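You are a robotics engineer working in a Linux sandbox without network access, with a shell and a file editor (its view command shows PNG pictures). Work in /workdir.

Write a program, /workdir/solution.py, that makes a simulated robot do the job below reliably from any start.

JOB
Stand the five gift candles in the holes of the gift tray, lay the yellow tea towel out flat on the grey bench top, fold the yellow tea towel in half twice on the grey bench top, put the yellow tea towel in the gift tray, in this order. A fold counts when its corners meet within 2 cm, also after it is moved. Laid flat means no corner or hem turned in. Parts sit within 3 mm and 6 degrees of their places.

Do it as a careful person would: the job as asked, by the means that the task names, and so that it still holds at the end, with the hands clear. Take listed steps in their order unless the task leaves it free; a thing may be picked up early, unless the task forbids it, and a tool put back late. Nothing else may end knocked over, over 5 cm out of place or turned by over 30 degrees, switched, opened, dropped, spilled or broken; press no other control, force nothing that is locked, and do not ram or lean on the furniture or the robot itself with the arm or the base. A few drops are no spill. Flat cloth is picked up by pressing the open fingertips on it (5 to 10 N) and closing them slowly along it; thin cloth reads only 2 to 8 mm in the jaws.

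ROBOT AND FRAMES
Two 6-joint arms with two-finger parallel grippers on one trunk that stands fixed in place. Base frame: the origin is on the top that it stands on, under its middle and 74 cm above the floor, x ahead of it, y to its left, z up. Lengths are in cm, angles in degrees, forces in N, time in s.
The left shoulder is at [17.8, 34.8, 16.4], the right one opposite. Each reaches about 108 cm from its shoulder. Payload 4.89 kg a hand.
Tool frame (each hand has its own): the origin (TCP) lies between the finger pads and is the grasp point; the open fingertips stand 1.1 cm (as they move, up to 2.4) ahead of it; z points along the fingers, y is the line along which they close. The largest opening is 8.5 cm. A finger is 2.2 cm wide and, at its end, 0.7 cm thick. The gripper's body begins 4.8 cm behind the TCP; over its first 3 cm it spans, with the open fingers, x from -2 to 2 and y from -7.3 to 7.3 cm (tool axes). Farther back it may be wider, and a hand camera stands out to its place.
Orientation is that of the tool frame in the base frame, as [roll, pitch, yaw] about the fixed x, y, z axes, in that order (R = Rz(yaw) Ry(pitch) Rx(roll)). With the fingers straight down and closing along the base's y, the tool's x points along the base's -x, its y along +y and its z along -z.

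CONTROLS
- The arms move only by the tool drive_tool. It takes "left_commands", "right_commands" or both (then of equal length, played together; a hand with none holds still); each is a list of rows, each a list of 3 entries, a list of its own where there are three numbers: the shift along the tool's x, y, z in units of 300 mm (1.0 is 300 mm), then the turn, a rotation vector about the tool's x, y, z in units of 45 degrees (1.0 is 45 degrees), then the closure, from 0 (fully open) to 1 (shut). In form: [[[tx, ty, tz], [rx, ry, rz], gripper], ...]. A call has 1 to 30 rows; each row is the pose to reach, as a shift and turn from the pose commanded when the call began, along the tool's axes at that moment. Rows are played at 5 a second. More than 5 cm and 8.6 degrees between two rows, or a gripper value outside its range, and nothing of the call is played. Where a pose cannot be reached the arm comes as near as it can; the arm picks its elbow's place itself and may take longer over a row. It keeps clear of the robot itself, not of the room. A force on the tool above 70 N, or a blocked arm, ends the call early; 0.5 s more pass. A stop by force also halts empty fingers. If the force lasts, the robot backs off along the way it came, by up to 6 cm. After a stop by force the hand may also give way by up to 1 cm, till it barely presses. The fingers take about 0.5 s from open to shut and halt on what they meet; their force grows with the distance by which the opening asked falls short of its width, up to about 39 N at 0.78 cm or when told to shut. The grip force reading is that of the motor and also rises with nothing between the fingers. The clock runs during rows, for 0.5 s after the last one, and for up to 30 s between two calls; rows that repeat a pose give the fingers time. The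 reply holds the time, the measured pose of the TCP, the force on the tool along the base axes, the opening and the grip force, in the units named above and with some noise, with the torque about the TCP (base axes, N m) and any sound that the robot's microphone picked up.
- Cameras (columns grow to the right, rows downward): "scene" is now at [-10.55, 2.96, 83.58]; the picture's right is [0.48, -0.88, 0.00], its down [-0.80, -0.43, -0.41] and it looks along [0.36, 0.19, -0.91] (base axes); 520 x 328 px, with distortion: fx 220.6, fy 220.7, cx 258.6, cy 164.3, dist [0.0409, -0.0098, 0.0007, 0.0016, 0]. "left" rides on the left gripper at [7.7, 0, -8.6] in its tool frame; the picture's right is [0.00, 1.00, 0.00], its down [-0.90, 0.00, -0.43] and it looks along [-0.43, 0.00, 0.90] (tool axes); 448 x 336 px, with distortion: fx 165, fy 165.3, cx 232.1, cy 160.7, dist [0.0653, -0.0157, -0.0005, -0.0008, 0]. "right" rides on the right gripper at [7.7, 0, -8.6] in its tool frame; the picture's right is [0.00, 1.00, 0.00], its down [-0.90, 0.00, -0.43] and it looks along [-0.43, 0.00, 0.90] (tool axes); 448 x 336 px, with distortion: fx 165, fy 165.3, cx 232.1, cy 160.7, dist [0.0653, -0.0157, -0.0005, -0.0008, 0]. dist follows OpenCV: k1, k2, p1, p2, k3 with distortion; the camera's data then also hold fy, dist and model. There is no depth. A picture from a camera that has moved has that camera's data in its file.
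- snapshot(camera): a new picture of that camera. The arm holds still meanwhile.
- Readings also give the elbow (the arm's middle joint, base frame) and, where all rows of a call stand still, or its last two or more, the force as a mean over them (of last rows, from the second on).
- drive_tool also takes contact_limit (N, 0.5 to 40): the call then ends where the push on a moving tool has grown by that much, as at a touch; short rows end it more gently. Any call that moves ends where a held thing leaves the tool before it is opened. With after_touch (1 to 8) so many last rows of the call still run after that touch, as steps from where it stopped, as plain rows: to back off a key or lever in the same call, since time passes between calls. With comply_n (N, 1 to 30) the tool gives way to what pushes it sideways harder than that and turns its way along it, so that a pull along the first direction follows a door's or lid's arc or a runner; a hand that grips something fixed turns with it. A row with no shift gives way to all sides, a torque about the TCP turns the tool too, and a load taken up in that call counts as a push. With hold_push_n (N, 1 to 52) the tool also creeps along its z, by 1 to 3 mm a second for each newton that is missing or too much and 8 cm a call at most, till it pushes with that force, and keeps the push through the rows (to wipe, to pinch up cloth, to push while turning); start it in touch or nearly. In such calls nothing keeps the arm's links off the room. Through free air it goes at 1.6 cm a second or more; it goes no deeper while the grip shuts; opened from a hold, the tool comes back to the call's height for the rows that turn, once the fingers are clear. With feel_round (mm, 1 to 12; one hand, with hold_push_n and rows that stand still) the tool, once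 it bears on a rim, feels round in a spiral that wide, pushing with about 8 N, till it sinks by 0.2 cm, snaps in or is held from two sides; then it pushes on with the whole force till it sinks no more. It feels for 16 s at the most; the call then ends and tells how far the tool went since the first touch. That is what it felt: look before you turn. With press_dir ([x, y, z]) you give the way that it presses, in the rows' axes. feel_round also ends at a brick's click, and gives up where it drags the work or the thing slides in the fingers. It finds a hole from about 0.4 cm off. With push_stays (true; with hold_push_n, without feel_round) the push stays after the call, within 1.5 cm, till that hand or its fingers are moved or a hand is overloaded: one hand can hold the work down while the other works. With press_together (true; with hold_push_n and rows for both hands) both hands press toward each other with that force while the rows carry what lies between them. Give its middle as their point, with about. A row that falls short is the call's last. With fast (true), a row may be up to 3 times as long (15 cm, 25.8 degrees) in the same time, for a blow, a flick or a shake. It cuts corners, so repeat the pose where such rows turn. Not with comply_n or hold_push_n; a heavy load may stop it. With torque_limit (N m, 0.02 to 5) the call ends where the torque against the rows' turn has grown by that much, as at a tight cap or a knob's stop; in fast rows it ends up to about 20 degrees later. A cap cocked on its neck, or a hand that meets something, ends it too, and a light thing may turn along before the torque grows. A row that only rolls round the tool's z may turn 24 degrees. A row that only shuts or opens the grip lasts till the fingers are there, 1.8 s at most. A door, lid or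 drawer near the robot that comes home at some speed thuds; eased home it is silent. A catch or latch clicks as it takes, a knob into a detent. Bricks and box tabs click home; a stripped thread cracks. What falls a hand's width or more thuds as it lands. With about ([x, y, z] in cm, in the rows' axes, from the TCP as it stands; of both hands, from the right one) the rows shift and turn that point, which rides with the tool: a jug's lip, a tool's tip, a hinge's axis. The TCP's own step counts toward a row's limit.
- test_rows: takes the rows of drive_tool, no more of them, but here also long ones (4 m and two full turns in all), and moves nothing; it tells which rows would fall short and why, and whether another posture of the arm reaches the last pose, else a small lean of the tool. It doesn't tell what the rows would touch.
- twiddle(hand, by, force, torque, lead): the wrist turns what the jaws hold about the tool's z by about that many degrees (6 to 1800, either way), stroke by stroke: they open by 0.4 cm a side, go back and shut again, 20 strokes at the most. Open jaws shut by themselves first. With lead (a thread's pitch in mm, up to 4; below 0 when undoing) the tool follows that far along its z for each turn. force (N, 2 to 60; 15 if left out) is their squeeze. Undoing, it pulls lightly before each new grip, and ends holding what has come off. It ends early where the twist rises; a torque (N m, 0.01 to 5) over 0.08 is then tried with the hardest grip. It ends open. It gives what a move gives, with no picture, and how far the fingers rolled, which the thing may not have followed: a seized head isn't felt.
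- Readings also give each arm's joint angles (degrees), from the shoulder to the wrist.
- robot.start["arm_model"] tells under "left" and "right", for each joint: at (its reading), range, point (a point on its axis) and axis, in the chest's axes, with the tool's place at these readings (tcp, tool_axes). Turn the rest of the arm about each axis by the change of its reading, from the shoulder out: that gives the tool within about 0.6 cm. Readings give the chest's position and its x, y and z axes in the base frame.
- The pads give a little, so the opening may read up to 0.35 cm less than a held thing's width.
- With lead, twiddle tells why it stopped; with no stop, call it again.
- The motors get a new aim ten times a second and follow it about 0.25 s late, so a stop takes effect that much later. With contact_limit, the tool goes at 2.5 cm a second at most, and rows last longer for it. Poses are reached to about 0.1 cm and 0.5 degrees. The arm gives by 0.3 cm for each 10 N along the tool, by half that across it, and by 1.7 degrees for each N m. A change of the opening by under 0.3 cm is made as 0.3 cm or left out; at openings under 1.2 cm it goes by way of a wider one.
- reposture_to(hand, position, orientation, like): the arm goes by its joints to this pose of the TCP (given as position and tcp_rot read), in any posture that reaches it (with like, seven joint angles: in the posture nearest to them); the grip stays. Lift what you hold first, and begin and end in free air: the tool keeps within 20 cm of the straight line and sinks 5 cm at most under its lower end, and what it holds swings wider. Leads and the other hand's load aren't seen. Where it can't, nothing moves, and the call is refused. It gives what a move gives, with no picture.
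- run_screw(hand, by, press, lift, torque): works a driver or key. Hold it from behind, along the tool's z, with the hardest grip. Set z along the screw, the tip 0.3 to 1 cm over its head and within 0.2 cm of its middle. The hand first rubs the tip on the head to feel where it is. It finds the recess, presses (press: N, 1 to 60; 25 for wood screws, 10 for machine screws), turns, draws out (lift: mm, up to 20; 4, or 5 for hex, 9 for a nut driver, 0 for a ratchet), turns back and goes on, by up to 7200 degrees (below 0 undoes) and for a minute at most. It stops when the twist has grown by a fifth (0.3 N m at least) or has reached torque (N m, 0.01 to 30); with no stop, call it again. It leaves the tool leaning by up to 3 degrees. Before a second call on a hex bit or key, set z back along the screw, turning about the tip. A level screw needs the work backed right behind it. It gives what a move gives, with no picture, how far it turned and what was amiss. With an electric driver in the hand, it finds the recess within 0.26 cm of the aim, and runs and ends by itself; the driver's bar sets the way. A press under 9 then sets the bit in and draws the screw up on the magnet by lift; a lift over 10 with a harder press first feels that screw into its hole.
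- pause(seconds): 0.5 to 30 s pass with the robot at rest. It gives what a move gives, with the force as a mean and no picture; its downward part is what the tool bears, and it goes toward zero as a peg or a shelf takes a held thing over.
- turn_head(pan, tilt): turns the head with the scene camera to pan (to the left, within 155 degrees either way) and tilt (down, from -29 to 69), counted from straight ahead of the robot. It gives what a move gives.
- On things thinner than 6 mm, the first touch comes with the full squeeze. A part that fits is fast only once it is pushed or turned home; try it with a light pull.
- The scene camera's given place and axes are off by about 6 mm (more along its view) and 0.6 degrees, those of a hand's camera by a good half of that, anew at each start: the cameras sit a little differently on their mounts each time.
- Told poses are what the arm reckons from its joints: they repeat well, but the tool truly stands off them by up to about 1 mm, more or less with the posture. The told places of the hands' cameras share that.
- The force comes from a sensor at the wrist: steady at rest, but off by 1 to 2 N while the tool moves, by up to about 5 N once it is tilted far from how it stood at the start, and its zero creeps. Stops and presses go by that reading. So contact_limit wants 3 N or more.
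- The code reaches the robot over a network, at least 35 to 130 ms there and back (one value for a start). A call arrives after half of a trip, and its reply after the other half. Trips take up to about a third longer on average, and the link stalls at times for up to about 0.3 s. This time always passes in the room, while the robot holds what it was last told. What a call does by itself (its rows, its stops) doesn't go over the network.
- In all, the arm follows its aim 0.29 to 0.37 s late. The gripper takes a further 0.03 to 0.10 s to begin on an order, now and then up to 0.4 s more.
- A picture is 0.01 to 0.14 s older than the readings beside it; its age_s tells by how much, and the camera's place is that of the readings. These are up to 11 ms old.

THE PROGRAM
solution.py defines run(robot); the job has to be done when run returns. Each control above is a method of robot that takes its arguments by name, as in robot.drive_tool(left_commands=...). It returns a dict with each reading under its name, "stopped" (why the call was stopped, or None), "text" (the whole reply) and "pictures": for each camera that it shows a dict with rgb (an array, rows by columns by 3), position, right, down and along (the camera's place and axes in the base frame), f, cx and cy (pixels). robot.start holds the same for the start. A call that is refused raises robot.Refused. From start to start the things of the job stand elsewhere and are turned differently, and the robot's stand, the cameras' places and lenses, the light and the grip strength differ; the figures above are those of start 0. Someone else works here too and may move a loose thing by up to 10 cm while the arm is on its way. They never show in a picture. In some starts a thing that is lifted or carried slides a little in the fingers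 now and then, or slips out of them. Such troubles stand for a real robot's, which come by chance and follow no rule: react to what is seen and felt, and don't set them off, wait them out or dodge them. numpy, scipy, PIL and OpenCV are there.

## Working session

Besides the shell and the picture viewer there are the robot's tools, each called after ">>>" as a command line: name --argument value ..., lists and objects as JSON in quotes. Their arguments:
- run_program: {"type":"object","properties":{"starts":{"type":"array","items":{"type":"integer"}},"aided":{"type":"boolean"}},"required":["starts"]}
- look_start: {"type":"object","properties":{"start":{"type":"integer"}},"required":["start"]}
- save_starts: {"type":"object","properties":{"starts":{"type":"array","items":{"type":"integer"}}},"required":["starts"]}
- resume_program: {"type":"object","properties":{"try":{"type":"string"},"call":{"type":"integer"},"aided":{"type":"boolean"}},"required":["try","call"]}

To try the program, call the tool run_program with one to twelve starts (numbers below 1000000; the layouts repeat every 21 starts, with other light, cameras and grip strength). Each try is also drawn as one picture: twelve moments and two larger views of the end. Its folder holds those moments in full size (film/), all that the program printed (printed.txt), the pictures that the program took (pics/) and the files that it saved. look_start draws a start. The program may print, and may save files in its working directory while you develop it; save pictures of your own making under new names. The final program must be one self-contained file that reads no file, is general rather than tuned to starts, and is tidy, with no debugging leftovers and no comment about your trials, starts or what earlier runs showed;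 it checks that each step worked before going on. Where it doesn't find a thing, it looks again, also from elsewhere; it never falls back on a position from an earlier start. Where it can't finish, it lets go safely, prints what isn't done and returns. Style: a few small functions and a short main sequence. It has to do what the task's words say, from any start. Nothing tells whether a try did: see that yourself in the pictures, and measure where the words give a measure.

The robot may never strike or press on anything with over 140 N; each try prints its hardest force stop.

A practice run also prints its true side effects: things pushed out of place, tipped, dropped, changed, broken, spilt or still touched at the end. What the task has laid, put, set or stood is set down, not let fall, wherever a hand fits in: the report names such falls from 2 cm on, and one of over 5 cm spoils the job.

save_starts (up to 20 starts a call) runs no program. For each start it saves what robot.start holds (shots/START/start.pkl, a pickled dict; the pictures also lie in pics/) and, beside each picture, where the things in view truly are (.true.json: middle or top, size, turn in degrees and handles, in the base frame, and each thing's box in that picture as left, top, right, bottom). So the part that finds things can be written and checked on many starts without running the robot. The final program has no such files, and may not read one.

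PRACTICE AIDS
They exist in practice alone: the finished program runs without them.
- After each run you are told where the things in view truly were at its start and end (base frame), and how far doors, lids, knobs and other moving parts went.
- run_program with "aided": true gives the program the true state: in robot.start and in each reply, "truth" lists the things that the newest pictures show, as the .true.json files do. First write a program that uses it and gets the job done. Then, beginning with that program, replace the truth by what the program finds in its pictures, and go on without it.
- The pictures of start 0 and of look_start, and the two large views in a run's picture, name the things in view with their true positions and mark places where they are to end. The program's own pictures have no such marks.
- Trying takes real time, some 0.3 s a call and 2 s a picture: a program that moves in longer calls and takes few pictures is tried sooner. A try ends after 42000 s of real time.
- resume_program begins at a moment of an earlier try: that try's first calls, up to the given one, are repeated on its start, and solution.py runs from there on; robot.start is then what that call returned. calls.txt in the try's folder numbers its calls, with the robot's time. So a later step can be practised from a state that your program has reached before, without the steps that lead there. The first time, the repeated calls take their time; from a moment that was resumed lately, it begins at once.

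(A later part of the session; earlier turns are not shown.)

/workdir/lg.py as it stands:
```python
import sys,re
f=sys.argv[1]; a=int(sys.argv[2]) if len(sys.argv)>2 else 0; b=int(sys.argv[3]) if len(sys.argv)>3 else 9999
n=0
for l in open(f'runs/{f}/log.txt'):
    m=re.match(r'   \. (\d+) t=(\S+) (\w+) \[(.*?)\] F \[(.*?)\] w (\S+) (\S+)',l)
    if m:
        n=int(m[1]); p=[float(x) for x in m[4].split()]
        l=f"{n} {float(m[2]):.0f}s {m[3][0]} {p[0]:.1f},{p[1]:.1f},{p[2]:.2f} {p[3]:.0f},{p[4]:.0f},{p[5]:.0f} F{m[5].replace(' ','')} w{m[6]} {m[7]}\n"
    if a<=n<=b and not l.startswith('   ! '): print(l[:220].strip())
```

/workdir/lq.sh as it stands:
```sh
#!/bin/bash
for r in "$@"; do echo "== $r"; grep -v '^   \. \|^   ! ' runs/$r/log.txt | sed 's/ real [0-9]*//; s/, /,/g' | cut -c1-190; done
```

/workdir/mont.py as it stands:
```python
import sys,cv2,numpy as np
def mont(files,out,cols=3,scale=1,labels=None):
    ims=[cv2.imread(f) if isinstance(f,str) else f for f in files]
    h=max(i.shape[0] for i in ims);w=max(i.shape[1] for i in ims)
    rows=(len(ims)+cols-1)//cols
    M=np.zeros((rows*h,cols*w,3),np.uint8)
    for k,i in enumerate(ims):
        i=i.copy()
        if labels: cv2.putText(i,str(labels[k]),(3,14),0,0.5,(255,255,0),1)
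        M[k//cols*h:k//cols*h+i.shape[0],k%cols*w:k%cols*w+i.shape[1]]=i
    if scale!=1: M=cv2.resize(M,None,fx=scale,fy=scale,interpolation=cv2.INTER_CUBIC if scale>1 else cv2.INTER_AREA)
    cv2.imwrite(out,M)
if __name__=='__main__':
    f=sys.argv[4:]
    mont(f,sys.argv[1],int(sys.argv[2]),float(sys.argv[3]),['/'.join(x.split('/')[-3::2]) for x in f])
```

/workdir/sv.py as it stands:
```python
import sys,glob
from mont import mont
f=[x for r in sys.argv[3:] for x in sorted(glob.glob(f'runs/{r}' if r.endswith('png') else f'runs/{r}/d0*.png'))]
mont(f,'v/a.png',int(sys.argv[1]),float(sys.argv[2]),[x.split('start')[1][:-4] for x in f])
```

```bash
cd /workdir; for r in runs/021_*; do echo == $r; cat $r/printed.txt | tail -3; grep 'STAGE\|FAILED\|^span\|^pinch\|misfit\|widths\|!!' $r/log.txt | sed 's/\[.*\] ->/->/; s/  */ /g' | cut -c1-150; done
```

```text
== runs/021_start0
misfit [-31.27 -28.84 -18.16 -7.64] [1.67 1.79 1.62 1.68] -16.15534441805226
pinch right -> 0.36
pinch left -> 0.2
span 28.56687391475386
misfit [-5.83 -8.11 -6.14 -0.59] [0.72 0.86 0.3 1.16] -5.670308788598575
pinch right -> 0.48
pinch left -> 0.2
span 26.811284528060902
 !! margin right -0.2 [ 13.6 -16.68 2.77 0. 0. 0.08]
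 !! margin right -0.3 [ 13.58 -16.61 2.78 0.2 -0.5 0.2 ]
 !! stopped in row 3 (right hand): the held thing left the tool; the commanded pose is now the measured one
misfit [-0.2 -0.16 -4.57 -6.77] [0.45 0.85 0.44 0.28] -3.9643705463182917
pinch right -> 0.28
pinch left -> 0.32
span 29.27047810464208
 !! stopped in row 3 (right hand): the held thing left the tool; the commanded pose is now the measured one
 !! left hand out of reach, approached as far as the arm can: row 13 (row 13: the arm would meet the other arm; short by 0.5 cm and 0.0 degrees)
 !! left hand out of reach, approached as far as the arm can: row 1 (row 1: the arm would meet the other arm; short by 1.7 cm and 0.0 degrees)
 !! left hand out of reach, approached as far as the arm can: row 2 (row 2: the arm would meet the robot's body; short by 0.4 cm and 1.0 degrees)
 !! left hand out of reach, approached as far as the arm can: row 1 (row 1: the arm would meet the other arm; short by 3.0 cm and 0.0 degrees)
 !! left hand out of reach, approached as far as the arm can: row 1 (row 1: the arm would meet the other arm; short by 3.6 cm and 0.0 degrees)
 !! right hand out of reach, approached as far as the arm can: row 1 (row 1: the arm would meet the other arm; short by 3.5 cm and 2.0 degrees)
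 !! right hand out of reach, approached as far as the arm can: row 1 (row 1: the arm would meet the other arm; short by 3.9 cm and 0.0 degrees)
 !! right hand out of reach, approached as far as the arm can: row 1 (row 1: the arm would meet the other arm; short by 1.9 cm and 0.0 degrees)
 !! right hand out of reach, approached as far as the arm can: row 2 (row 2: the arm would meet the robot's body; short by 0.5 cm and 0.0 degrees)
 !! right hand out of reach, approached as far as the arm can: row 1 (row 1: the arm would meet the other arm; short by 3.0 cm and 0.0 degrees)
 !! left hand out of reach, approached as far as the arm can: row 1 (row 1: the arm would meet the other arm; short by 3.6 cm and 0.0 degrees)
 !! right hand out of reach, approached as far as the arm can: row 1 (row 1: the arm would meet the other arm; short by 3.9 cm and 2.0 degrees)
 !! right hand out of reach, approached as far as the arm can: row 1 (row 1: the arm would meet the other arm; short by 3.7 cm and 0.0 degrees)
 !! right hand out of reach, approached as far as the arm can: row 1 (row 1: the arm would meet the other arm; short by 1.9 cm and 0.0 degrees)
 !! right hand out of reach, approached as far as the arm can: row 2 (row 2: the arm would meet the robot's body; short by 0.4 cm and 0.0 degrees)
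misfit [-20.67 -22.57 -15.18 -26.98] [0.2 0.3 0.89 0.31] -16.325415676959622
pinch right -> 0.48
pinch left -> 0.24
span 16.16938231380728
FAILED the towel does not lie flat
== runs/021_start1
 !! margin left -0.4 [28.87 75.51 30.18 1.16 -6.57 0. ]
misfit [-25.79 -39.25 -8.58 -10.08] [2.51 1.87 2.4 2.59] -15.803800475059383
pinch right -> 0.81
FAILED the towel is not in view
== runs/021_start11
misfit [-30.07 -22.67 -30.15 -12.29] [0.2 0.96 1.01 0.76] -16.724940617577197
pinch right -> 0.44
pinch left -> 0.59
span 14.85570922563573
 !! left hand out of reach, approached as far as the arm can: row 11 (row 11: the arm would meet the robot's body; short by 0.2 cm and 0.0 degrees)
 !! left hand out of reach, approached as far as the arm can: row 1 (row 1: the arm would meet the other arm; short by 2.8 cm and 0.0 degrees)
 !! left hand out of reach, approached as far as the arm can: row 1 (row 1: the arm would meet the other arm; short by 3.9 cm and 0.0 degrees)
 !! right hand out of reach, approached as far as the arm can: row 9 (row 9: the arm would meet the other arm; short by 3.1 cm and 1.0 degrees)
 !! right hand out of reach, approached as far as the arm can: row 1 (row 1: the arm would meet the other arm; short by 1.6 cm and 2.0 degrees)
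 !! right hand out of reach, approached as far as the arm can: row 1 (row 1: the arm would meet the robot's body; short by 0.5 cm and 0.0 degrees)
 !! left hand out of reach, approached as far as the arm can: row 1 (row 1: the arm would meet the other arm; short by 2.0 cm and 0.0 degrees)
 !! stopped in row 2 (left hand): the held thing left the tool; the commanded pose is now the measured one
 !! right hand out of reach, approached as far as the arm can: row 9 (row 9: the arm would meet the other arm; short by 0.7 cm and 0.0 degrees)
 !! right hand out of reach, approached as far as the arm can: row 1 (row 1: the arm would meet the other arm; short by 1.6 cm and 1.0 degrees)
 !! right hand out of reach, approached as far as the arm can: row 2 (row 2: the arm would meet the robot's body; short by 0.0 cm and 0.0 degrees)
 !! right hand out of reach, approached as far as the arm can: row 1 (row 1: the arm would meet the robot's body; short by 0.6 cm and 0.0 degrees)
 !! right hand out of reach, approached as far as the arm can: row 1 (row 1: the arm would meet the other arm; short by 3.0 cm and 0.0 degrees)
misfit [ -6.39 -4.21 -10.52 -13.8 ] [1.56 0.28 0.56 1.27] -8.20142517814727
FAILED the towel's edge is not where it was
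== runs/021_start17
misfit [-23.72 -41.93 -6.68 -7.81] [2.07 2.29 0.8 2.61] -15.86935866983373
pinch right -> 0.33
pinch left -> 0.23
span 25.15179527159171
misfit [-0.2 -0.39 -6.37 -7.36] [0.85 0.45 0.45 0.86] -4.031828978622328
pinch right -> 0.29
pinch left -> 0.29
span 25.767642644560866
misfit [-0.19 -0.6 -5.76 -5.96] [0.57 0.46 0.58 1.56] -3.733491686460809
pinch right -> 0.68
pinch left -> 0.23
span 26.644247615717834
misfit [-0.19 0.02 -5.78 -5.39] [0.72 0.57 0.45 0.57] -3.5695961995249426
pinch right -> 0.6
pinch left -> 0.23
span 25.979403366089752
FAILED the towel does not lie flat
== runs/021_start3
misfit [-24.84 -40.8 -7.02 -9.12] [1.71 2.36 2.69 1.98] -15.792399049881235
pinch right -> 0.29
pinch left -> 0.2
span 24.094320291671693
misfit [-6.31 -4.93 -0.44 -0.16] [1. 0.29 0.2 0.61] -2.984798099762472
 !! stopped in row 2 (left hand): the held thing left the tool; the commanded pose is now the measured one
widths [0.2, 0.16]
misfit [-6.39 -6.97 -0.2 1.03] [0.72 0.3 0.71 0.58] -3.0228028503562943
widths [0.2, 0.16]
misfit [0.8 1.41 0. 1.02] [0.57 0.28 0.45 0.45] 0.20142517814726613
widths [0.2, 0.16]
FAILED the towel does not lie flat
== runs/021_start9
misfit [-22.64 -39.98 -7.53 -12.47] [2.33 2.42 1.01 1.88] -15.781472684085513
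pinch right -> 0.0
FAILED the towel is not in the fingers
```

```bash
cd /workdir && python3 sv.py 9 0.55 021_start1 021_start9 021_start11 '021_start3/d*survey.png' '021_start17/d*survey.png' '021_start0/d*survey.png'; ./lq.sh 021_start3 | grep '^#' | grep -v 'near\|hem' | cut -c1-130
```

```text
# survey call 12 t 23.8 [[24.1,-24.9,0.1],[31.1,-18.0,0.1],[35.0,-12.8,2.6],[52.5,-25.9,0.2]] 0.24 6.2
# carry call 27 t 54.9 [[36.9,-28.1,4.6],[40.2,4.1,5.9],[35.8,-5.2,53.1],[40.0,-29.1,50.9]] 0.08 53.8
# slip_out call 32 t 69.6 [[55.8,-30.5,-10.6],[57.1,2.9,-10.5],[18.4,4.7,0.4],[17.6,-28.6,1.3]] 0.78 1.3
# survey call 35 t 75.8 [[55.8,-30.5,-10.6],[57.1,2.9,-10.5],[18.4,4.7,0.4],[17.6,-28.6,1.3]] 0.78 1.3
# survey call 43 t 92.9 [[56.9,-30.9,0.3],[56.0,2.8,0.1],[7.1,2.7,0.5],[7.7,-31.3,1.2]] 1.0 1.2
# survey call 51 t 108.4 [[48.0,-32.6,0.3],[47.0,0.9,0.1],[4.5,2.4,0.1],[4.9,-31.5,1.2]] 0.83 3.4
# survey call 54 t 110.4 [[48.0,-32.6,0.3],[47.0,0.9,0.1],[4.5,2.4,0.1],[4.9,-31.5,1.2]] 0.83 3.4
# survey call 62 t 128.0 [[57.9,-32.8,-0.8],[57.2,1.0,-0.2],[8.0,0.5,0.2],[9.1,-33.3,1.2]] 1.0 1.2
# carry call 71 t 148.7 [[22.8,-31.9,51.7],[21.9,0.9,51.0],[22.7,0.9,1.2],[20.0,-33.0,2.5]] 0.09 51.7
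# carry call 75 t 162.1 [[70.4,-32.0,4.0],[70.2,0.8,3.3],[22.8,1.2,0.1],[23.5,-32.8,1.2]] 0.96 4.0
# slip_out call 77 t 165.6 [[57.4,-32.5,-16.9],[57.6,1.3,-16.1],[23.2,1.2,0.1],[24.1,-33.0,1.2]] 0.68 1.2
# survey call 80 t 172.3 [[56.4,-32.5,-16.9],[56.9,1.3,-16.2],[23.2,1.2,0.1],[24.1,-33.0,1.2]] 0.67 1.2
# survey call 88 t 191.6 [[56.3,-33.0,0.1],[56.0,1.0,0.1],[6.7,1.3,0.2],[7.2,-33.1,1.1]] 0.99 1.1
# survey call 96 t 207.2 [[47.3,-33.2,0.1],[47.1,0.5,0.1],[4.5,1.1,0.2],[6.4,-33.1,1.1]] 0.84 2.7
# survey call 99 t 209.2 [[47.3,-33.2,0.1],[47.1,0.5,0.1],[4.5,1.1,0.2],[6.4,-33.1,1.1]] 0.84 2.7
# survey call 107 t 226.4 [[58.1,-33.4,-0.8],[57.3,0.7,-0.3],[7.9,-0.2,0.2],[9.0,-34.1,1.2]] 1.0 1.2
# carry call 116 t 246.9 [[22.9,-32.4,51.7],[22.0,1.0,50.9],[23.8,0.2,1.2],[20.1,-33.6,2.5]] 0.08 51.7
# carry call 120 t 260.1 [[70.2,-32.5,4.2],[70.0,1.1,3.4],[22.6,0.4,0.2],[23.6,-33.7,1.2]] 0.97 4.2
# slip_out call 122 t 263.6 [[58.4,-32.6,-16.7],[57.5,1.3,-15.8],[22.7,0.3,0.2],[24.0,-33.8,1.2]] 0.71 1.2
# survey call 125 t 270.4 [[56.8,-32.7,-16.8],[56.8,1.3,-15.9],[22.7,0.3,0.2],[24.0,-33.8,1.2]] 0.68 1.2
# survey call 133 t 289.3 [[56.2,-32.9,0.1],[55.9,1.1,0.1],[6.6,1.1,0.2],[7.1,-33.3,1.1]] 1.0 1.1
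# survey call 136 t 291.3 [[56.2,-32.9,0.1],[55.9,1.1,0.1],[6.6,1.1,0.2],[7.1,-33.3,1.1]] 1.0 1.1
# survey call 144 t 306.9 [[57.9,-33.0,-0.7],[57.4,1.2,-0.3],[8.1,0.6,0.2],[8.8,-33.4,1.2]] 1.0 1.2
# carry call 153 t 327.2 [[22.9,-32.7,51.7],[22.0,0.9,51.2],[23.1,0.4,1.4],[19.6,-33.4,2.6]] 0.08 51.7
# carry call 157 t 340.4 [[70.3,-32.6,4.0],[70.2,0.9,3.6],[23.0,0.9,0.2],[23.5,-33.2,1.2]] 0.97 4.0
# slip_out call 159 t 343.9 [[58.2,-32.8,-16.8],[57.9,1.0,-16.4],[23.4,0.9,0.2],[24.0,-33.3,1.2]] 0.71 1.2
# end call 160 t 343.9 [[58.2,-32.8,-16.8],[57.9,1.0,-16.4],[23.4,0.9,0.2],[24.0,-33.3,1.2]] 0.71 1.2
```

View /workdir/v/a.png

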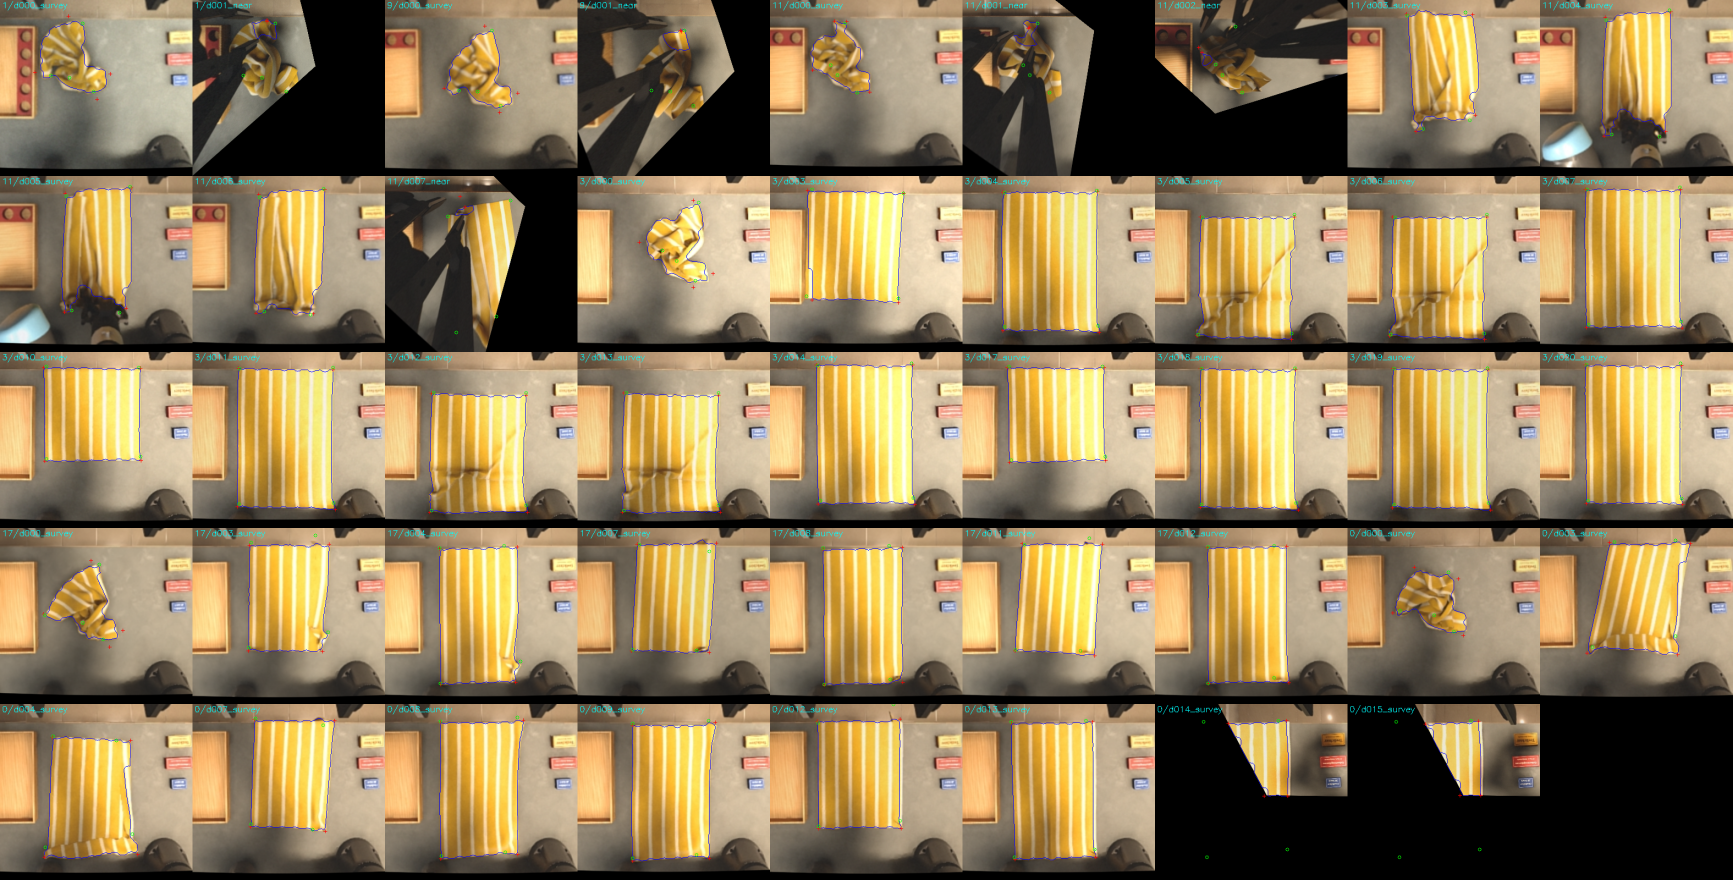

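```bash
cd /workdir && grep -n 'other arm' runs/021_start0/log.txt | head -1; python3 lg.py 021_start0 107 114 | grep -v '^#' | cut -c1-150; python3 lg.py 021_start11 27 37 | grep -v '^#'| cut -c1-150; python3 lg.py 021_start9 12 19 | grep -v '^#'; python3 - <<'EOF'
import glob,sys
sys.path.insert(0,'/workdir')
from mont import mont
f=sorted(glob.glob('runs/021_start1/pics/*.png'))[-3:-1]+sorted(glob.glob('runs/021_start9/pics/*.png'))[-2:]+sorted(glob.glob('runs/021_start11/pics/*.png'))[-2:-1]+sorted(glob.glob('runs/021_start11/film/*.png'))[6:7]
mont(f,'v/a.png',3,1,[x[9:] for x in f])
EOF
```

```text
170:   !! left hand out of reach, approached as far as the arm can: row 13 (row 13: the arm would meet the other arm; short by 0.5 cm and 0.0 degrees)
107 242s r 23.9,-14.6,2.83 -0,0,0 F-0.6,0.1,-0.3 w6.04 0.1
108 245s r 23.9,-14.6,2.04 -0,-0,0 F-2.9,-0.2,13.4 w5.92 3.5
109 249s r 12.4,-15.6,2.06 -0,-0,0 F2.4,-0.4,9.5 w5.88 2.8
110 250s r 12.3,-15.8,6.36 7,13,0 F0.0,0.6,-0.6 w6.12 0.1
!! stopped in row 3 (right hand): the held thing left the tool; the commanded pose is now the measured one
111 252s l 45.9,24.0,21.95 -0,-0,-0 F0.2,-0.4,0.1 w2.96 0.0
112 255s r 53.3,-15.8,43.00 25,-0,-0 F-1.0,1.0,-0.9 w8.52 0.0
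area 1443 [55.14  0.27] [ 55.63 -29.17] [ 5.53 -1.01] [  6.41 -30.42]
114 259s r 45.9,-51.9,21.94 0,-0,0 F-0.8,0.9,0.0 w8.52 0.0
28 64s l 45.5,-8.8,15.48 0,0,-90 F0.4,-0.6,-0.6 w0.44 31.9
28 64s r 45.8,-22.7,15.57 -0,0,90 F-0.2,0.4,0.1 w0.29 3.4
29 66s l 31.8,-8.8,10.47 0,0,-90 F0.7,-0.4,-0.6 w0.44 31.3
29 66s r 32.2,-22.7,10.39 -0,0,90 F0.3,0.8,0.5 w0.29 3.3
30 68s l 21.0,-8.7,3.91 0,0,-90 F0.6,-0.3,0.5 w0.44 31.5
30 68s r 21.2,-22.6,3.94 8,-0,90 F0.4,0.6,0.9 w0.29 3.3
31 72s l 20.5,-8.7,11.84 -0,-0,-90 F-0.2,-0.3,-0.5 w2.97 0.1
31 72s r 21.4,-22.6,12.24 24,0,90 F0.1,0.7,0.6 w2.97 0.1
33 76s l 45.9,24.0,21.95 -0,0,0 F-0.2,-0.1,-0.3 w2.97 0.0
34 79s r 53.3,-15.7,42.97 25,-0,0 F-0.4,0.4,0.7 w8.51 0.0
area 909 [56.97 -3.44] [ 56.82 -27.43] [14.21 -6.87] [ 20.23 -28.31]
36 82s r 46.0,-52.0,22.14 0,-0,-0 F-0.3,0.3,0.2 w8.51 0.0
37 86s l 24.5,-19.3,10.91 -0,-0,4 F0.2,0.4,-0.3 w6.05 0.1
13 25s r 49.3,-20.3,11.04 0,0,108 F0.0,-0.7,0.2 w4.56 0.0
area 53 [ 50.6 -19.8] [ 51.  -19.4]
15 27s r 49.8,-19.8,2.99 0,0,108 F-0.1,-0.5,0.6 w4.56 0.0
16 29s r 49.9,-19.8,2.26 0,0,108 F-0.3,-0.6,7.9 w4.59 2.3
17 33s r 47.8,-20.5,2.52 -0,-0,108 F0.9,1.2,8.2 w0.0 33.2
pinch right [ 47.79 -20.5    2.52  -0.03  -0.22 108.5 ] -> 0.0
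18 34s r 47.7,-20.5,2.80 0,-0,108 F0.1,-0.9,-0.1 w0.0 33.1
FAILED the towel is not in the fingers
```

View /workdir/v/a.png

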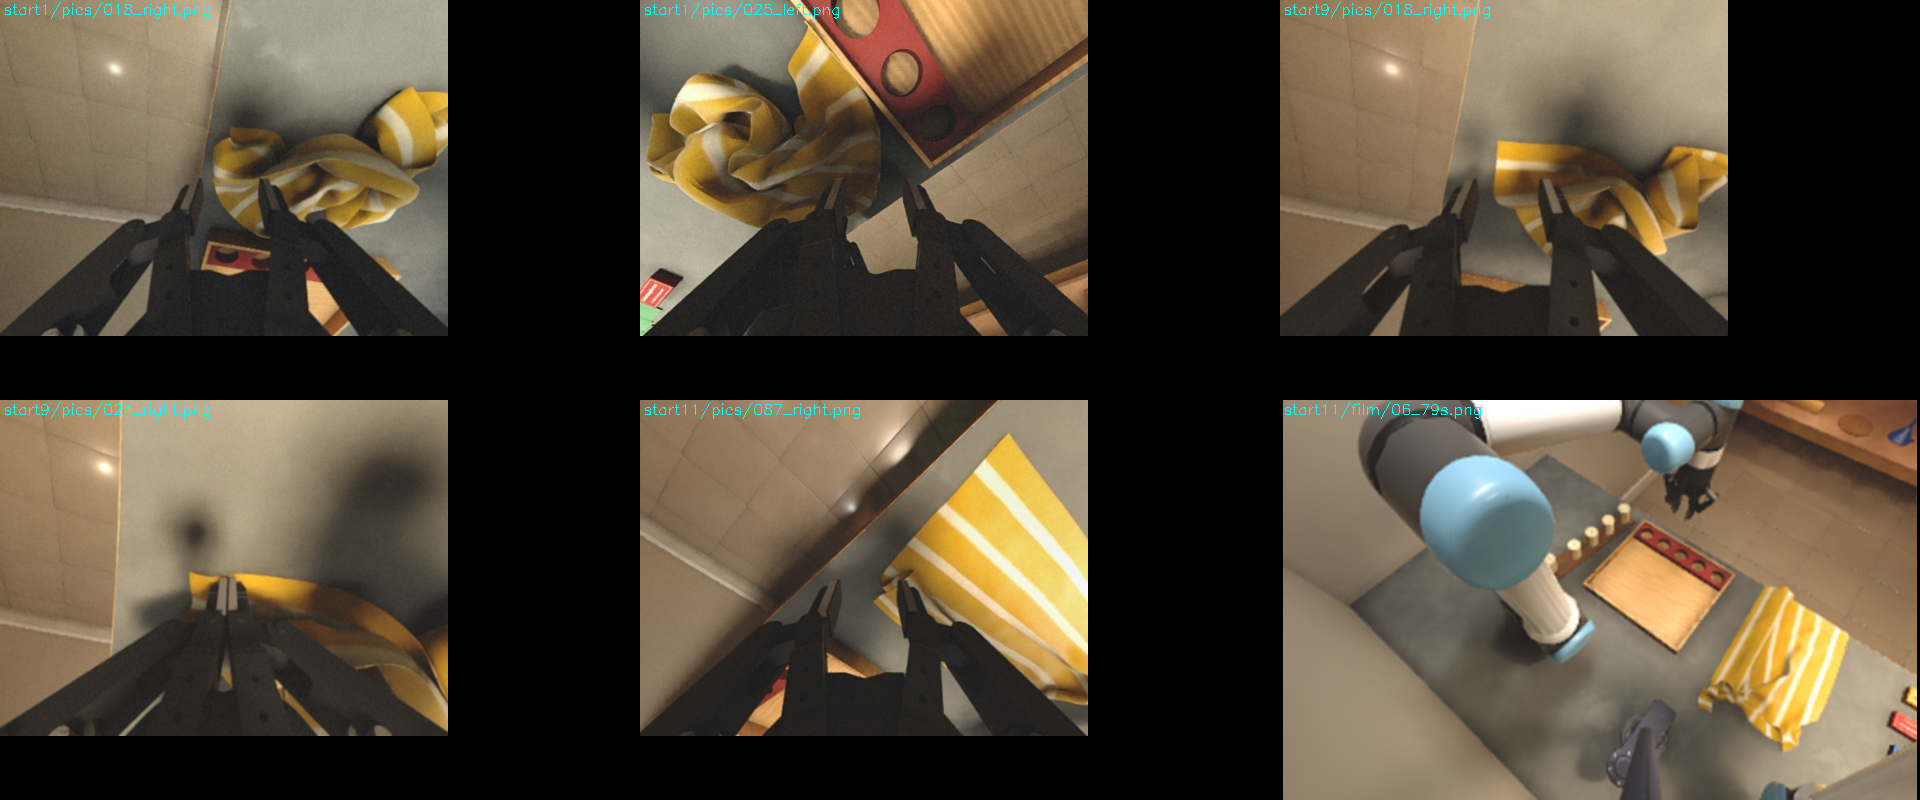

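```bash
cd /workdir && ls && ls src runs && cat mk.sh && cat src/a_core.py src/dbg.py
```

```text
__pycache__
dry.py
lg.py
lq.sh
mk.sh
mont.py
off.py
pics
runs
shots
solution.py
src
start0
sv.py
t1.py
t_seg.py
tab.py
v
zp.py
runs:
002_start1
004_start9
005_start9
006_start9
007_start0
007_start12
007_start14
008_start1
008_start14
008_start17
008_start20
009_start0
009_start11
009_start20
009_start4
010_start0
010_start11
010_start20
010_start4
011_start0
012_start0
012_start1
012_start11
012_start17
012_start20
012_start4
013_start4
014_start4
015_start4
016_start4
017_start4
018_start4
019_start4
020_start4
021_start0
021_start1
021_start11
021_start17
021_start3
021_start9

src:
a_core.py
b_vision.py
cam.py
dbg.py
e1.py
e2.py
e3.py
e4.py
e5.py
e_towel.py
kin.py
kin0.py
lib0.py
old_towel.py
old_towel2.py
tray_stub.py
x1.py
x2.py
x3.py
x4.py
x5.py
x6.py
#!/bin/bash
cd /workdir/src; cat $(for m in "$@"; do echo $m.py; done) > ../solution.py; python3 -m py_compile ../solution.py
"""Stands five candles in the gift tray, then spreads and folds the tea towel and lays it in the tray.

Lengths are in cm, angles in degrees. A hand's pose is [x, y, z, lean_x, lean_y, yaw]: the fingers
point down and are turned by yaw, then the wrist is tipped toward (lean_x, lean_y).
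"""
import itertools

import cv2
import numpy as np
from numpy.linalg import norm
from scipy import ndimage, optimize
from scipy.spatial.transform import Rotation

HANDS = ("left", "right")
SIDE = {"left": 1, "right": -1}
UP = np.array([0.0, 0.0, 1.0])
BENCH_FRONT, BACK_WALL, LEFT_WALL = 55.0, -23.6, 83.0
CAMERA_ON_TOOL = np.array([7.7, 0.0, -8.6])
FULL_OPENING = 8.5


class Failed(Exception):
    """A step did not work."""


# ---------------------------------------------------------------- geometry

def heading(angle):
    return np.array([np.cos(np.radians(angle)), np.sin(np.radians(angle))])


def bearing(vector):
    return np.degrees(np.arctan2(vector[1], vector[0]))


def wrap(angle, period=360.0):
    return (angle + period / 2) % period - period / 2


def unit(vector):
    return vector / np.maximum(norm(vector, axis=-1, keepdims=True), 1e-9)


def pose_at(xy, z, yaw=0.0, lean=(0.0, 0.0)):
    return np.array([xy[0], xy[1], z, lean[0], lean[1], yaw], float)


def shifted(pose, shift):
    return pose + np.r_[shift, np.zeros(6 - len(shift))]


def at_height(pose, z):
    return shifted(pose, UP * (z - pose[2]))


def tool_axes(pose):
    lean = Rotation.from_rotvec([-pose[4], pose[3], 0], degrees=True)
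    return (lean * Rotation.from_euler("z", pose[5], degrees=True)).as_matrix() * [-1, 1, -1]


def pose_from(position, axes, near_yaw=0.0):
    back = -axes[:, 2]
    pose = pose_at(position, position[2], 0, unit(back[:2]) * bearing([back[2], norm(back[:2])]))
    turned = tool_axes(pose).T @ axes[:, 0]
    pose[5] = near_yaw + wrap(-bearing(turned) - near_yaw)
    return pose


def segment_distance(points, a, b):
    along = np.clip((points - a) @ (b - a) / ((b - a) @ (b - a)), 0, 1)
    return norm(points - a - along[..., None] * (b - a), axis=-1)


# ---------------------------------------------------------------- the robot

def rows_from(start, poses, openings):
    axes = tool_axes(start)
    return [[(axes.T @ (pose - start)[:3] / 30).tolist(),
             (Rotation.from_matrix(axes.T @ tool_axes(pose)).as_rotvec(degrees=True) / 45).tolist(),
             float(np.clip(1 - opening / FULL_OPENING, 0, 1))] for pose, opening in zip(poses, openings)]


class Rig:
    """The robot, driven by poses in the base frame."""

    def __init__(self, robot):
        self.robot, self.state = robot, robot.start
        self.yaw = dict.fromkeys(HANDS, 0.0)
        self.opening = {hand: min(self.width(hand), FULL_OPENING) for hand in HANDS}
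        self.mount = {camera: np.zeros(6) for camera in HANDS}
        self.base = {hand: np.add(robot.start["arm_model"][hand]["point"][0], robot.start["chest position"])
                     for hand in HANDS}

    def pose(self, hand):
        axes = Rotation.from_euler("xyz", self.state[hand + "_tcp_rot"], degrees=True).as_matrix()
        return pose_from(self.state[hand + "_position"], axes, self.yaw[hand])

    def width(self, hand):
        return self.state[hand + "_width"]

    def force(self, hand):
        return np.array(self.state[hand + "_wrist_force"])

    def pause(self, seconds):
        self.state = self.robot.pause(seconds=seconds)

    def picture(self, hand):
        reply = self.robot.snapshot(camera=hand)
        self.truth = reply.get("truth")  # dbg
        return remounted(reply["pictures"][hand], self.mount[hand])

    def margin(self, hand, pose):
        """How far the arm is from its limits, from itself, the head's post and the walls."""
        mirror = np.array([1, -1 if hand == "left" else 1, 1])
        base, tcp = self.base[hand] * mirror, pose[:3] * mirror
        x, y, z = tool_axes(pose).T * mirror
        wrist = tcp - 24.2 * z
        radius = norm((wrist - base)[:2])
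        if radius < 15:
            return radius - 35
        out = np.r_[heading(bearing(wrist - base) - np.degrees(np.arcsin(13.4 / radius))), 0]
        side = np.array([-out[1], out[0], 0])
        link = unit(np.cross(z, side))
        forearm_end = wrist - 10 * link - 12.7 * side
        ahead, above = (forearm_end - base) @ out, (forearm_end - base)[2]
        reach = np.hypot(ahead, above)
        if not 13 < reach < 80:
            return min(reach - 13, 80 - reach) - 1
        shoulder = np.arctan2(ahead, above) - np.arccos((42.5 ** 2 + reach ** 2 - 39.2 ** 2) / (85 * reach))
        elbow = base + 42.5 * (np.sin(shoulder) * out + np.cos(shoulder) * UP)
        roll = bearing([-link @ x, np.cross(-link, x) @ z])
        parts = np.array([wrist - 11 * link, wrist, tcp - 12 * z, tcp - 5 * z + 3 * y, tcp - 5 * z - 3 * y,
                          tcp + z, tcp + 7.7 * x - 9.6 * z])
        radii = np.array([5.5, 5.0, 4.5, 3.0, 3.0, 3.0, 3.0])
        bodies = [(base * [1, 1, 0], base, 8.8), (base, base + 14 * side, 7.5),
                  (base + 13.8 * side, elbow + 13.8 * side, 6.5), (0 * UP, 85 * UP, 4.6)]
        gaps = [np.min(segment_distance(parts, a, b) - radii) - size for a, b, size in bodies]
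        walls = [min(elbow[0], (elbow + 19.5 * side)[0]) - 7.5 - BACK_WALL,
                 LEFT_WALL - 9 - max((np.array([forearm_end, wrist, parts[-1]]) * mirror)[:, 1])]
        limits = [80 - reach, reach - 13, (170 - abs(roll)) / 5, (0.96 - abs(z @ side)) * 50]
        return min(gaps + walls + limits)

    def stance(self, hand, pose, ways=range(0, 360, 20)):
        """The pose, tipped as little as gives the arm room, toward one of the bearings in `ways`."""
        for lean in (0, 10, 20, 30, 40, 50):
            options = [shifted(pose, np.r_[0, 0, 0, lean * heading(way)]) for way in (ways if lean else [0])]
            best = max(options, key=lambda option: self.margin(hand, option))
            if self.margin(hand, best) > 0.5:
                return best
        raise Failed(f"the {hand} hand can't reach {pose[:3].round()}")

    def route(self, hands, a, b, depth=3):
        """Poses of the hands that lead from a to b, tipped on the way where an arm would lack room."""
        between = np.linspace(a, b, 9)
        room = np.array([[self.margin(hand, pose) for hand, pose in zip(hands, poses)] for poses in between])
        lack = (np.minimum(room[[0, -1]].min(0) - 0.5, 0) - room).max(1)
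        if depth == 0 or lack.max() <= 0:
            return [b]
        via = np.array([self.stance(hand, pose) for hand, pose in zip(hands, between[lack.argmax()])])
        return self.route(hands, a, via, depth - 1) + self.route(hands, via, b, depth - 1)

    def move(self, paths, opening=None, step=4.0, least=1, settle=0, **options):
        """Drives hands through their poses together, `step` cm a row. True if the way was cut short."""
        hands = list(paths)
        points = [np.array([self.pose(hand) for hand in hands])]
        opened_by = 0
        for goal in np.stack([np.atleast_2d(path) for path in paths.values()], 1):
            for corner in self.route(hands, points[-1], goal):
                way = corner - points[-1]
                turn = norm(way[:, 3:5], axis=1) + abs(way[:, 5])
                count = max(least, norm(way[:, :3], axis=1).max() / step, turn.max() / 8.3)
                points.extend(np.linspace(points[-1], corner, int(np.ceil(count)) + 1)[1:])
            opened_by = opened_by or len(points) - 1
        points = np.array(points + points[-1:] * settle)
        check_path(self, paths, points)  # dbg
        openings = [np.interp(range(len(points)), [0, opened_by], [now, now if opening is None else opening])
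                    for now in map(self.opening.get, hands)]
        for first in range(1, len(points), 30):
            commands, part = {}, slice(first, first + 30)
            for k, hand in enumerate(hands):
                commands[hand + "_commands"] = rows_from(points[first - 1, k], points[part, k], openings[k][part])
                self.yaw[hand], self.opening[hand] = points[part, k, 5].mean(), openings[k][part][-1]
            self.state = self.robot.drive_tool(**commands, **options)
            log_move(self, paths)  # dbg
            if self.state["stopped"]:
                return True
        return False

    def grip(self, hands, opening):
        self.move({hand: self.pose(hand) for hand in hands}, opening)
import pickle, time
T0 = time.time()
def log(*a):
    with np.printoptions(precision=2, suppress=True, linewidth=200):
        print(*a, file=open('log.txt', 'a'))
def check_path(rig, paths, points):
    for k, hand in enumerate(paths):
        m = [rig.margin(hand, p) for p in points[1::2, k]]
        if min(m) < 0: log('   !! margin', hand, round(min(m), 1), points[1::2, k][int(np.argmin(m))])
def log_move(rig, paths):
    s = rig.state
    for h in paths:
        log(f"   . {rig.robot.n} t={s['time']} {h}", rig.pose(h), 'F', s[h + '_wrist_force'], 'w', s[h + '_width'], s[h + '_grip_force'])
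    for line in s['text'].split('\n'):
        if not line.startswith(('time', 'left_', 'right_', 'chest', 'head', 'left joints', 'right joints', 'stops so', 'hardest', 'the hardest')) and 'hardest' not in line:
            log('   !' if 'as much as was asked' in line else '   !!', line[:50] if 'as much as was asked' in line else line)
def truth(rig, name):
    return [t for t in (getattr(rig, 'truth', None) or []) if t['name'] == name and 'centre' in t]
def log_towel(rig, tag):
    t = truth(rig, 'yellow tea towel')
    log('#', tag, 'call', rig.robot.n, 't', rig.state['time'], 'real', round(time.time() - T0), *([t[0]['own_corners'], t[0]['lies_open'], t[0]['top_z']] if t else []))
NDUMP = [0]
def dump(name, rgb):
    cv2.imwrite(f'd{NDUMP[0]:03d}_{name}.png', np.ascontiguousarray(np.clip(rgb, 0, 255).astype(np.uint8)[:, :, ::-1])); NDUMP[0] += 1
def show_towel(rig, towel, tag, *marks):
    log_towel(rig, tag)
    v = towel.view; im = v.rgb.copy()
    cv2.polylines(im, [np.round(v.cells(towel.outline)).astype(np.int32)], True, (0, 0, 255), 1)
    for p in marks:
        cv2.drawMarker(im, tuple(np.round(v.cells(np.array(p))).astype(int).tolist()), (255, 0, 0), 0, 7)
    for t in truth(rig, 'yellow tea towel'):
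        for c in t['own_corners']:
            cv2.circle(im, tuple(np.round(v.cells(np.array(c))).astype(int).tolist()), 3, (0, 255, 0), 1)
    log('  area', round(towel.area), *marks)
    dump(tag, im[360:40:-1, 440:90:-1])
class Counted:
    def __init__(self, robot): self.r, self.n, self.start, self.Refused = robot, 0, robot.start, robot.Refused
    def __getattr__(self, name):
        def call(**k):
            self.n += 1
            return getattr(self.r, name)(**k)
        return call
def make_rig(robot):
    robot = Counted(robot)
    if 'arm_model' not in robot.start:
        robot.start = dict(robot.start, arm_model={'left': {'point': [[6, 42, 0]]}, 'right': {'point': [[6, -42, 0]]}})
    rig = Rig(robot); rig.truth = robot.start.get('truth')
    for h in HANDS:
        if rig.width(h) < 1.2: rig.opening[h] = 0
    return rig
```

```bash
cd /workdir && cat src/b_vision.py src/tray_stub.py src/x6.py
```

```text
# ---------------------------------------------------------------- cameras

def remounted(picture, mount):
    """The picture with its camera shifted and turned by `mount`, in the camera's own axes."""
    axes = np.array([picture["right"], picture["down"], picture["along"]]).T
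    right, down, along = (axes @ Rotation.from_rotvec(mount[3:], degrees=True).as_matrix()).T
    return dict(picture, position=picture["position"] + axes @ mount[:3], right=right, down=down, along=along)


def project(picture, points):
    """Pixels (column, row) of points in the base frame."""
    offset = points - picture["position"]
    depth = np.maximum(offset @ picture["along"], 1e-3)
    x, y = offset @ picture["right"] / depth, offset @ picture["down"] / depth
    k1, k2, p1, p2 = picture["dist"][:4]
    r2 = np.minimum(x * x + y * y, 4)
    gain = 1 + k1 * r2 + k2 * r2 * r2 + 2 * (p1 * y.clip(-2, 2) + p2 * x.clip(-2, 2))
    return np.stack([picture["f"] * (x * gain + p2 * r2) + picture["cx"],
                     picture["fy"] * (y * gain + p1 * r2) + picture["cy"]], -1)


def on_level(picture, points, z):
    """Where the camera's lines of sight through the points meet the height z."""
    rays = points - picture["position"]
    return picture["position"] + rays * ((z - picture["position"][2]) / rays[..., 2:])


def sample(image, pixels):
    pixels = pixels.astype(np.float32)
    return cv2.remap(image.astype(np.float32), pixels[..., 0], pixels[..., 1], cv2.INTER_LINEAR)


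def disc(radius):
    return cv2.getStructuringElement(cv2.MORPH_ELLIPSE, (2 * int(radius) + 1,) * 2)


class TopView:
    """A picture redrawn as a map of the bench at height z; rows run along x, columns along y."""
    ORIGIN, SIZE, SCALE = np.array([-10.0, -70.0]), (80, 150), 5

    def __init__(self, picture, z=0.0):
        self.picture, self.z = picture, z
        self.xy = np.moveaxis(np.indices(np.multiply(self.SIZE, self.SCALE)), 0, -1) / self.SCALE + self.ORIGIN
        self.pixels = project(picture, np.insert(self.xy, 2, z, axis=-1))
        self.rgb = sample(picture["rgb"], self.pixels)

    def cells(self, xy):
        return ((xy[..., :2] - self.ORIGIN) * self.SCALE)[..., ::-1]

    def covered_by(self, points):
        """The part of the map that a convex body with these corners hides."""
        hull = cv2.convexHull(self.cells(on_level(self.picture, points, self.z)).astype(np.int32))
        return cv2.fillConvexPoly(np.zeros(self.rgb.shape[:2], np.uint8), hull, 1) > 0

    def balanced(self):
        """Colours scaled so that the bench is a neutral grey of about 1."""
        rgb = cv2.GaussianBlur(self.rgb, (0, 0), 0.8) + 1
        high, low = rgb.max(-1), rgb.min(-1)
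        grey = (low > 0.62 * high) & (high > 60) & (high < 235) & (self.xy[..., 0] < BENCH_FRONT - 1)
        return rgb / np.median(rgb[grey], axis=0)
class Tray:
    def __init__(self, middle, yaw): self.middle, self.yaw = np.array(middle[:2], float), yaw
    def points(self, local):
        local = np.asarray(local, float)
        return Rotation.from_euler("z", self.yaw, degrees=True).apply(local.reshape(-1, 3)).reshape(local.shape) + np.r_[self.middle, 0]
    def box(self, margin=0.0):
        return self.points(list(itertools.product((-15 - margin, 15 + margin), (-16 - margin, 16 + margin), (0, 3))))
    def distance(self, xy):
        local = np.stack([(xy[..., :2] - self.middle) @ heading(self.yaw + a) for a in (0, 90)], -1)
        return norm(np.maximum(abs(local) - [15, 16], 0), axis=-1)
def slide_tray(rig, tray, goal):
    ways = []
    for x, y, turn in ((-14.7, 0, 90), (-1, 15.7, 0), (-1, -15.7, 0)):
        yaw = wrap(tray.yaw + turn, 180)
        ways.append([pose_at(t.points([x, y, 0]), 3.4, yaw + wrap(t.yaw - tray.yaw)) for t in (tray, goal)])
    start, end = max(ways, key=lambda way: min(min(rig.margin('left', at_height(p, z)) for p in way for z in (3.4, 10)), 1) * 20 + way[0][1])
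    rig.move({'left': [rig.stance('left', at_height(start, 12)), start]}, 3.0)
    rig.grip(['left'], 0)
    rig.move({'left': end}, step=0.8, least=int(abs(end - start)[5] / 3) + 1)
    log('torque', rig.state['left_torque'])
    rig.grip(['left'], 3); rig.move({'left': rig.stance('left', at_height(rig.pose('left'), 12))})
def true_tray(rig):
    t = truth(rig, 'gift tray')[0]; log('tray', t['centre'], t['yaw']); return Tray(t['centre'], t['yaw'])
def finish(rig, tray, stage=0):
    if stage <= 0: spread_towel(rig, tray); log('STAGE flat', rig.robot.n)
    if stage <= 1: fold(rig, tray, TOWEL_LENGTH); log('STAGE fold1', rig.robot.n)
    if stage <= 2:
        towel = survey_towel(rig, tray); towel.misfit(TOWEL_LENGTH / 2, TOWEL_WIDTH)
        turn_folded(rig, towel)
    if stage <= 3: fold(rig, tray, TOWEL_WIDTH); log('STAGE fold2', rig.robot.n)
    survey_towel(rig, tray).misfit(TOWEL_WIDTH / 2, TOWEL_LENGTH / 2)
    put_in_tray(rig, tray)
    park(rig, 'right'); p = look_down(rig, 'left', (40, 20), 40); log_towel(rig, 'STAGE tray'); true_tray(rig)
    dump('tray', TopView(p, 1).rgb[360:40:-1, 640:290:-1])
def run(robot):
    rig = make_rig(robot); tray = true_tray(rig)
    try:
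        park(rig, 'right'); park(rig, 'left')
        yaw = round(tray.yaw / 90) * 90
        goal = Tray((np.clip(tray.middle[0] + 3, 34, 37), 20 if yaw % 180 else 21), yaw); log('goal', goal.middle, yaw)
        slide_tray(rig, tray, goal)
        look_down(rig, 'left', (40, 20), 40); tray = true_tray(rig)
        finish(rig, tray)
    except Failed as e:
        log('FAILED', e); rig.picture('right'); log_towel(rig, 'end')
```

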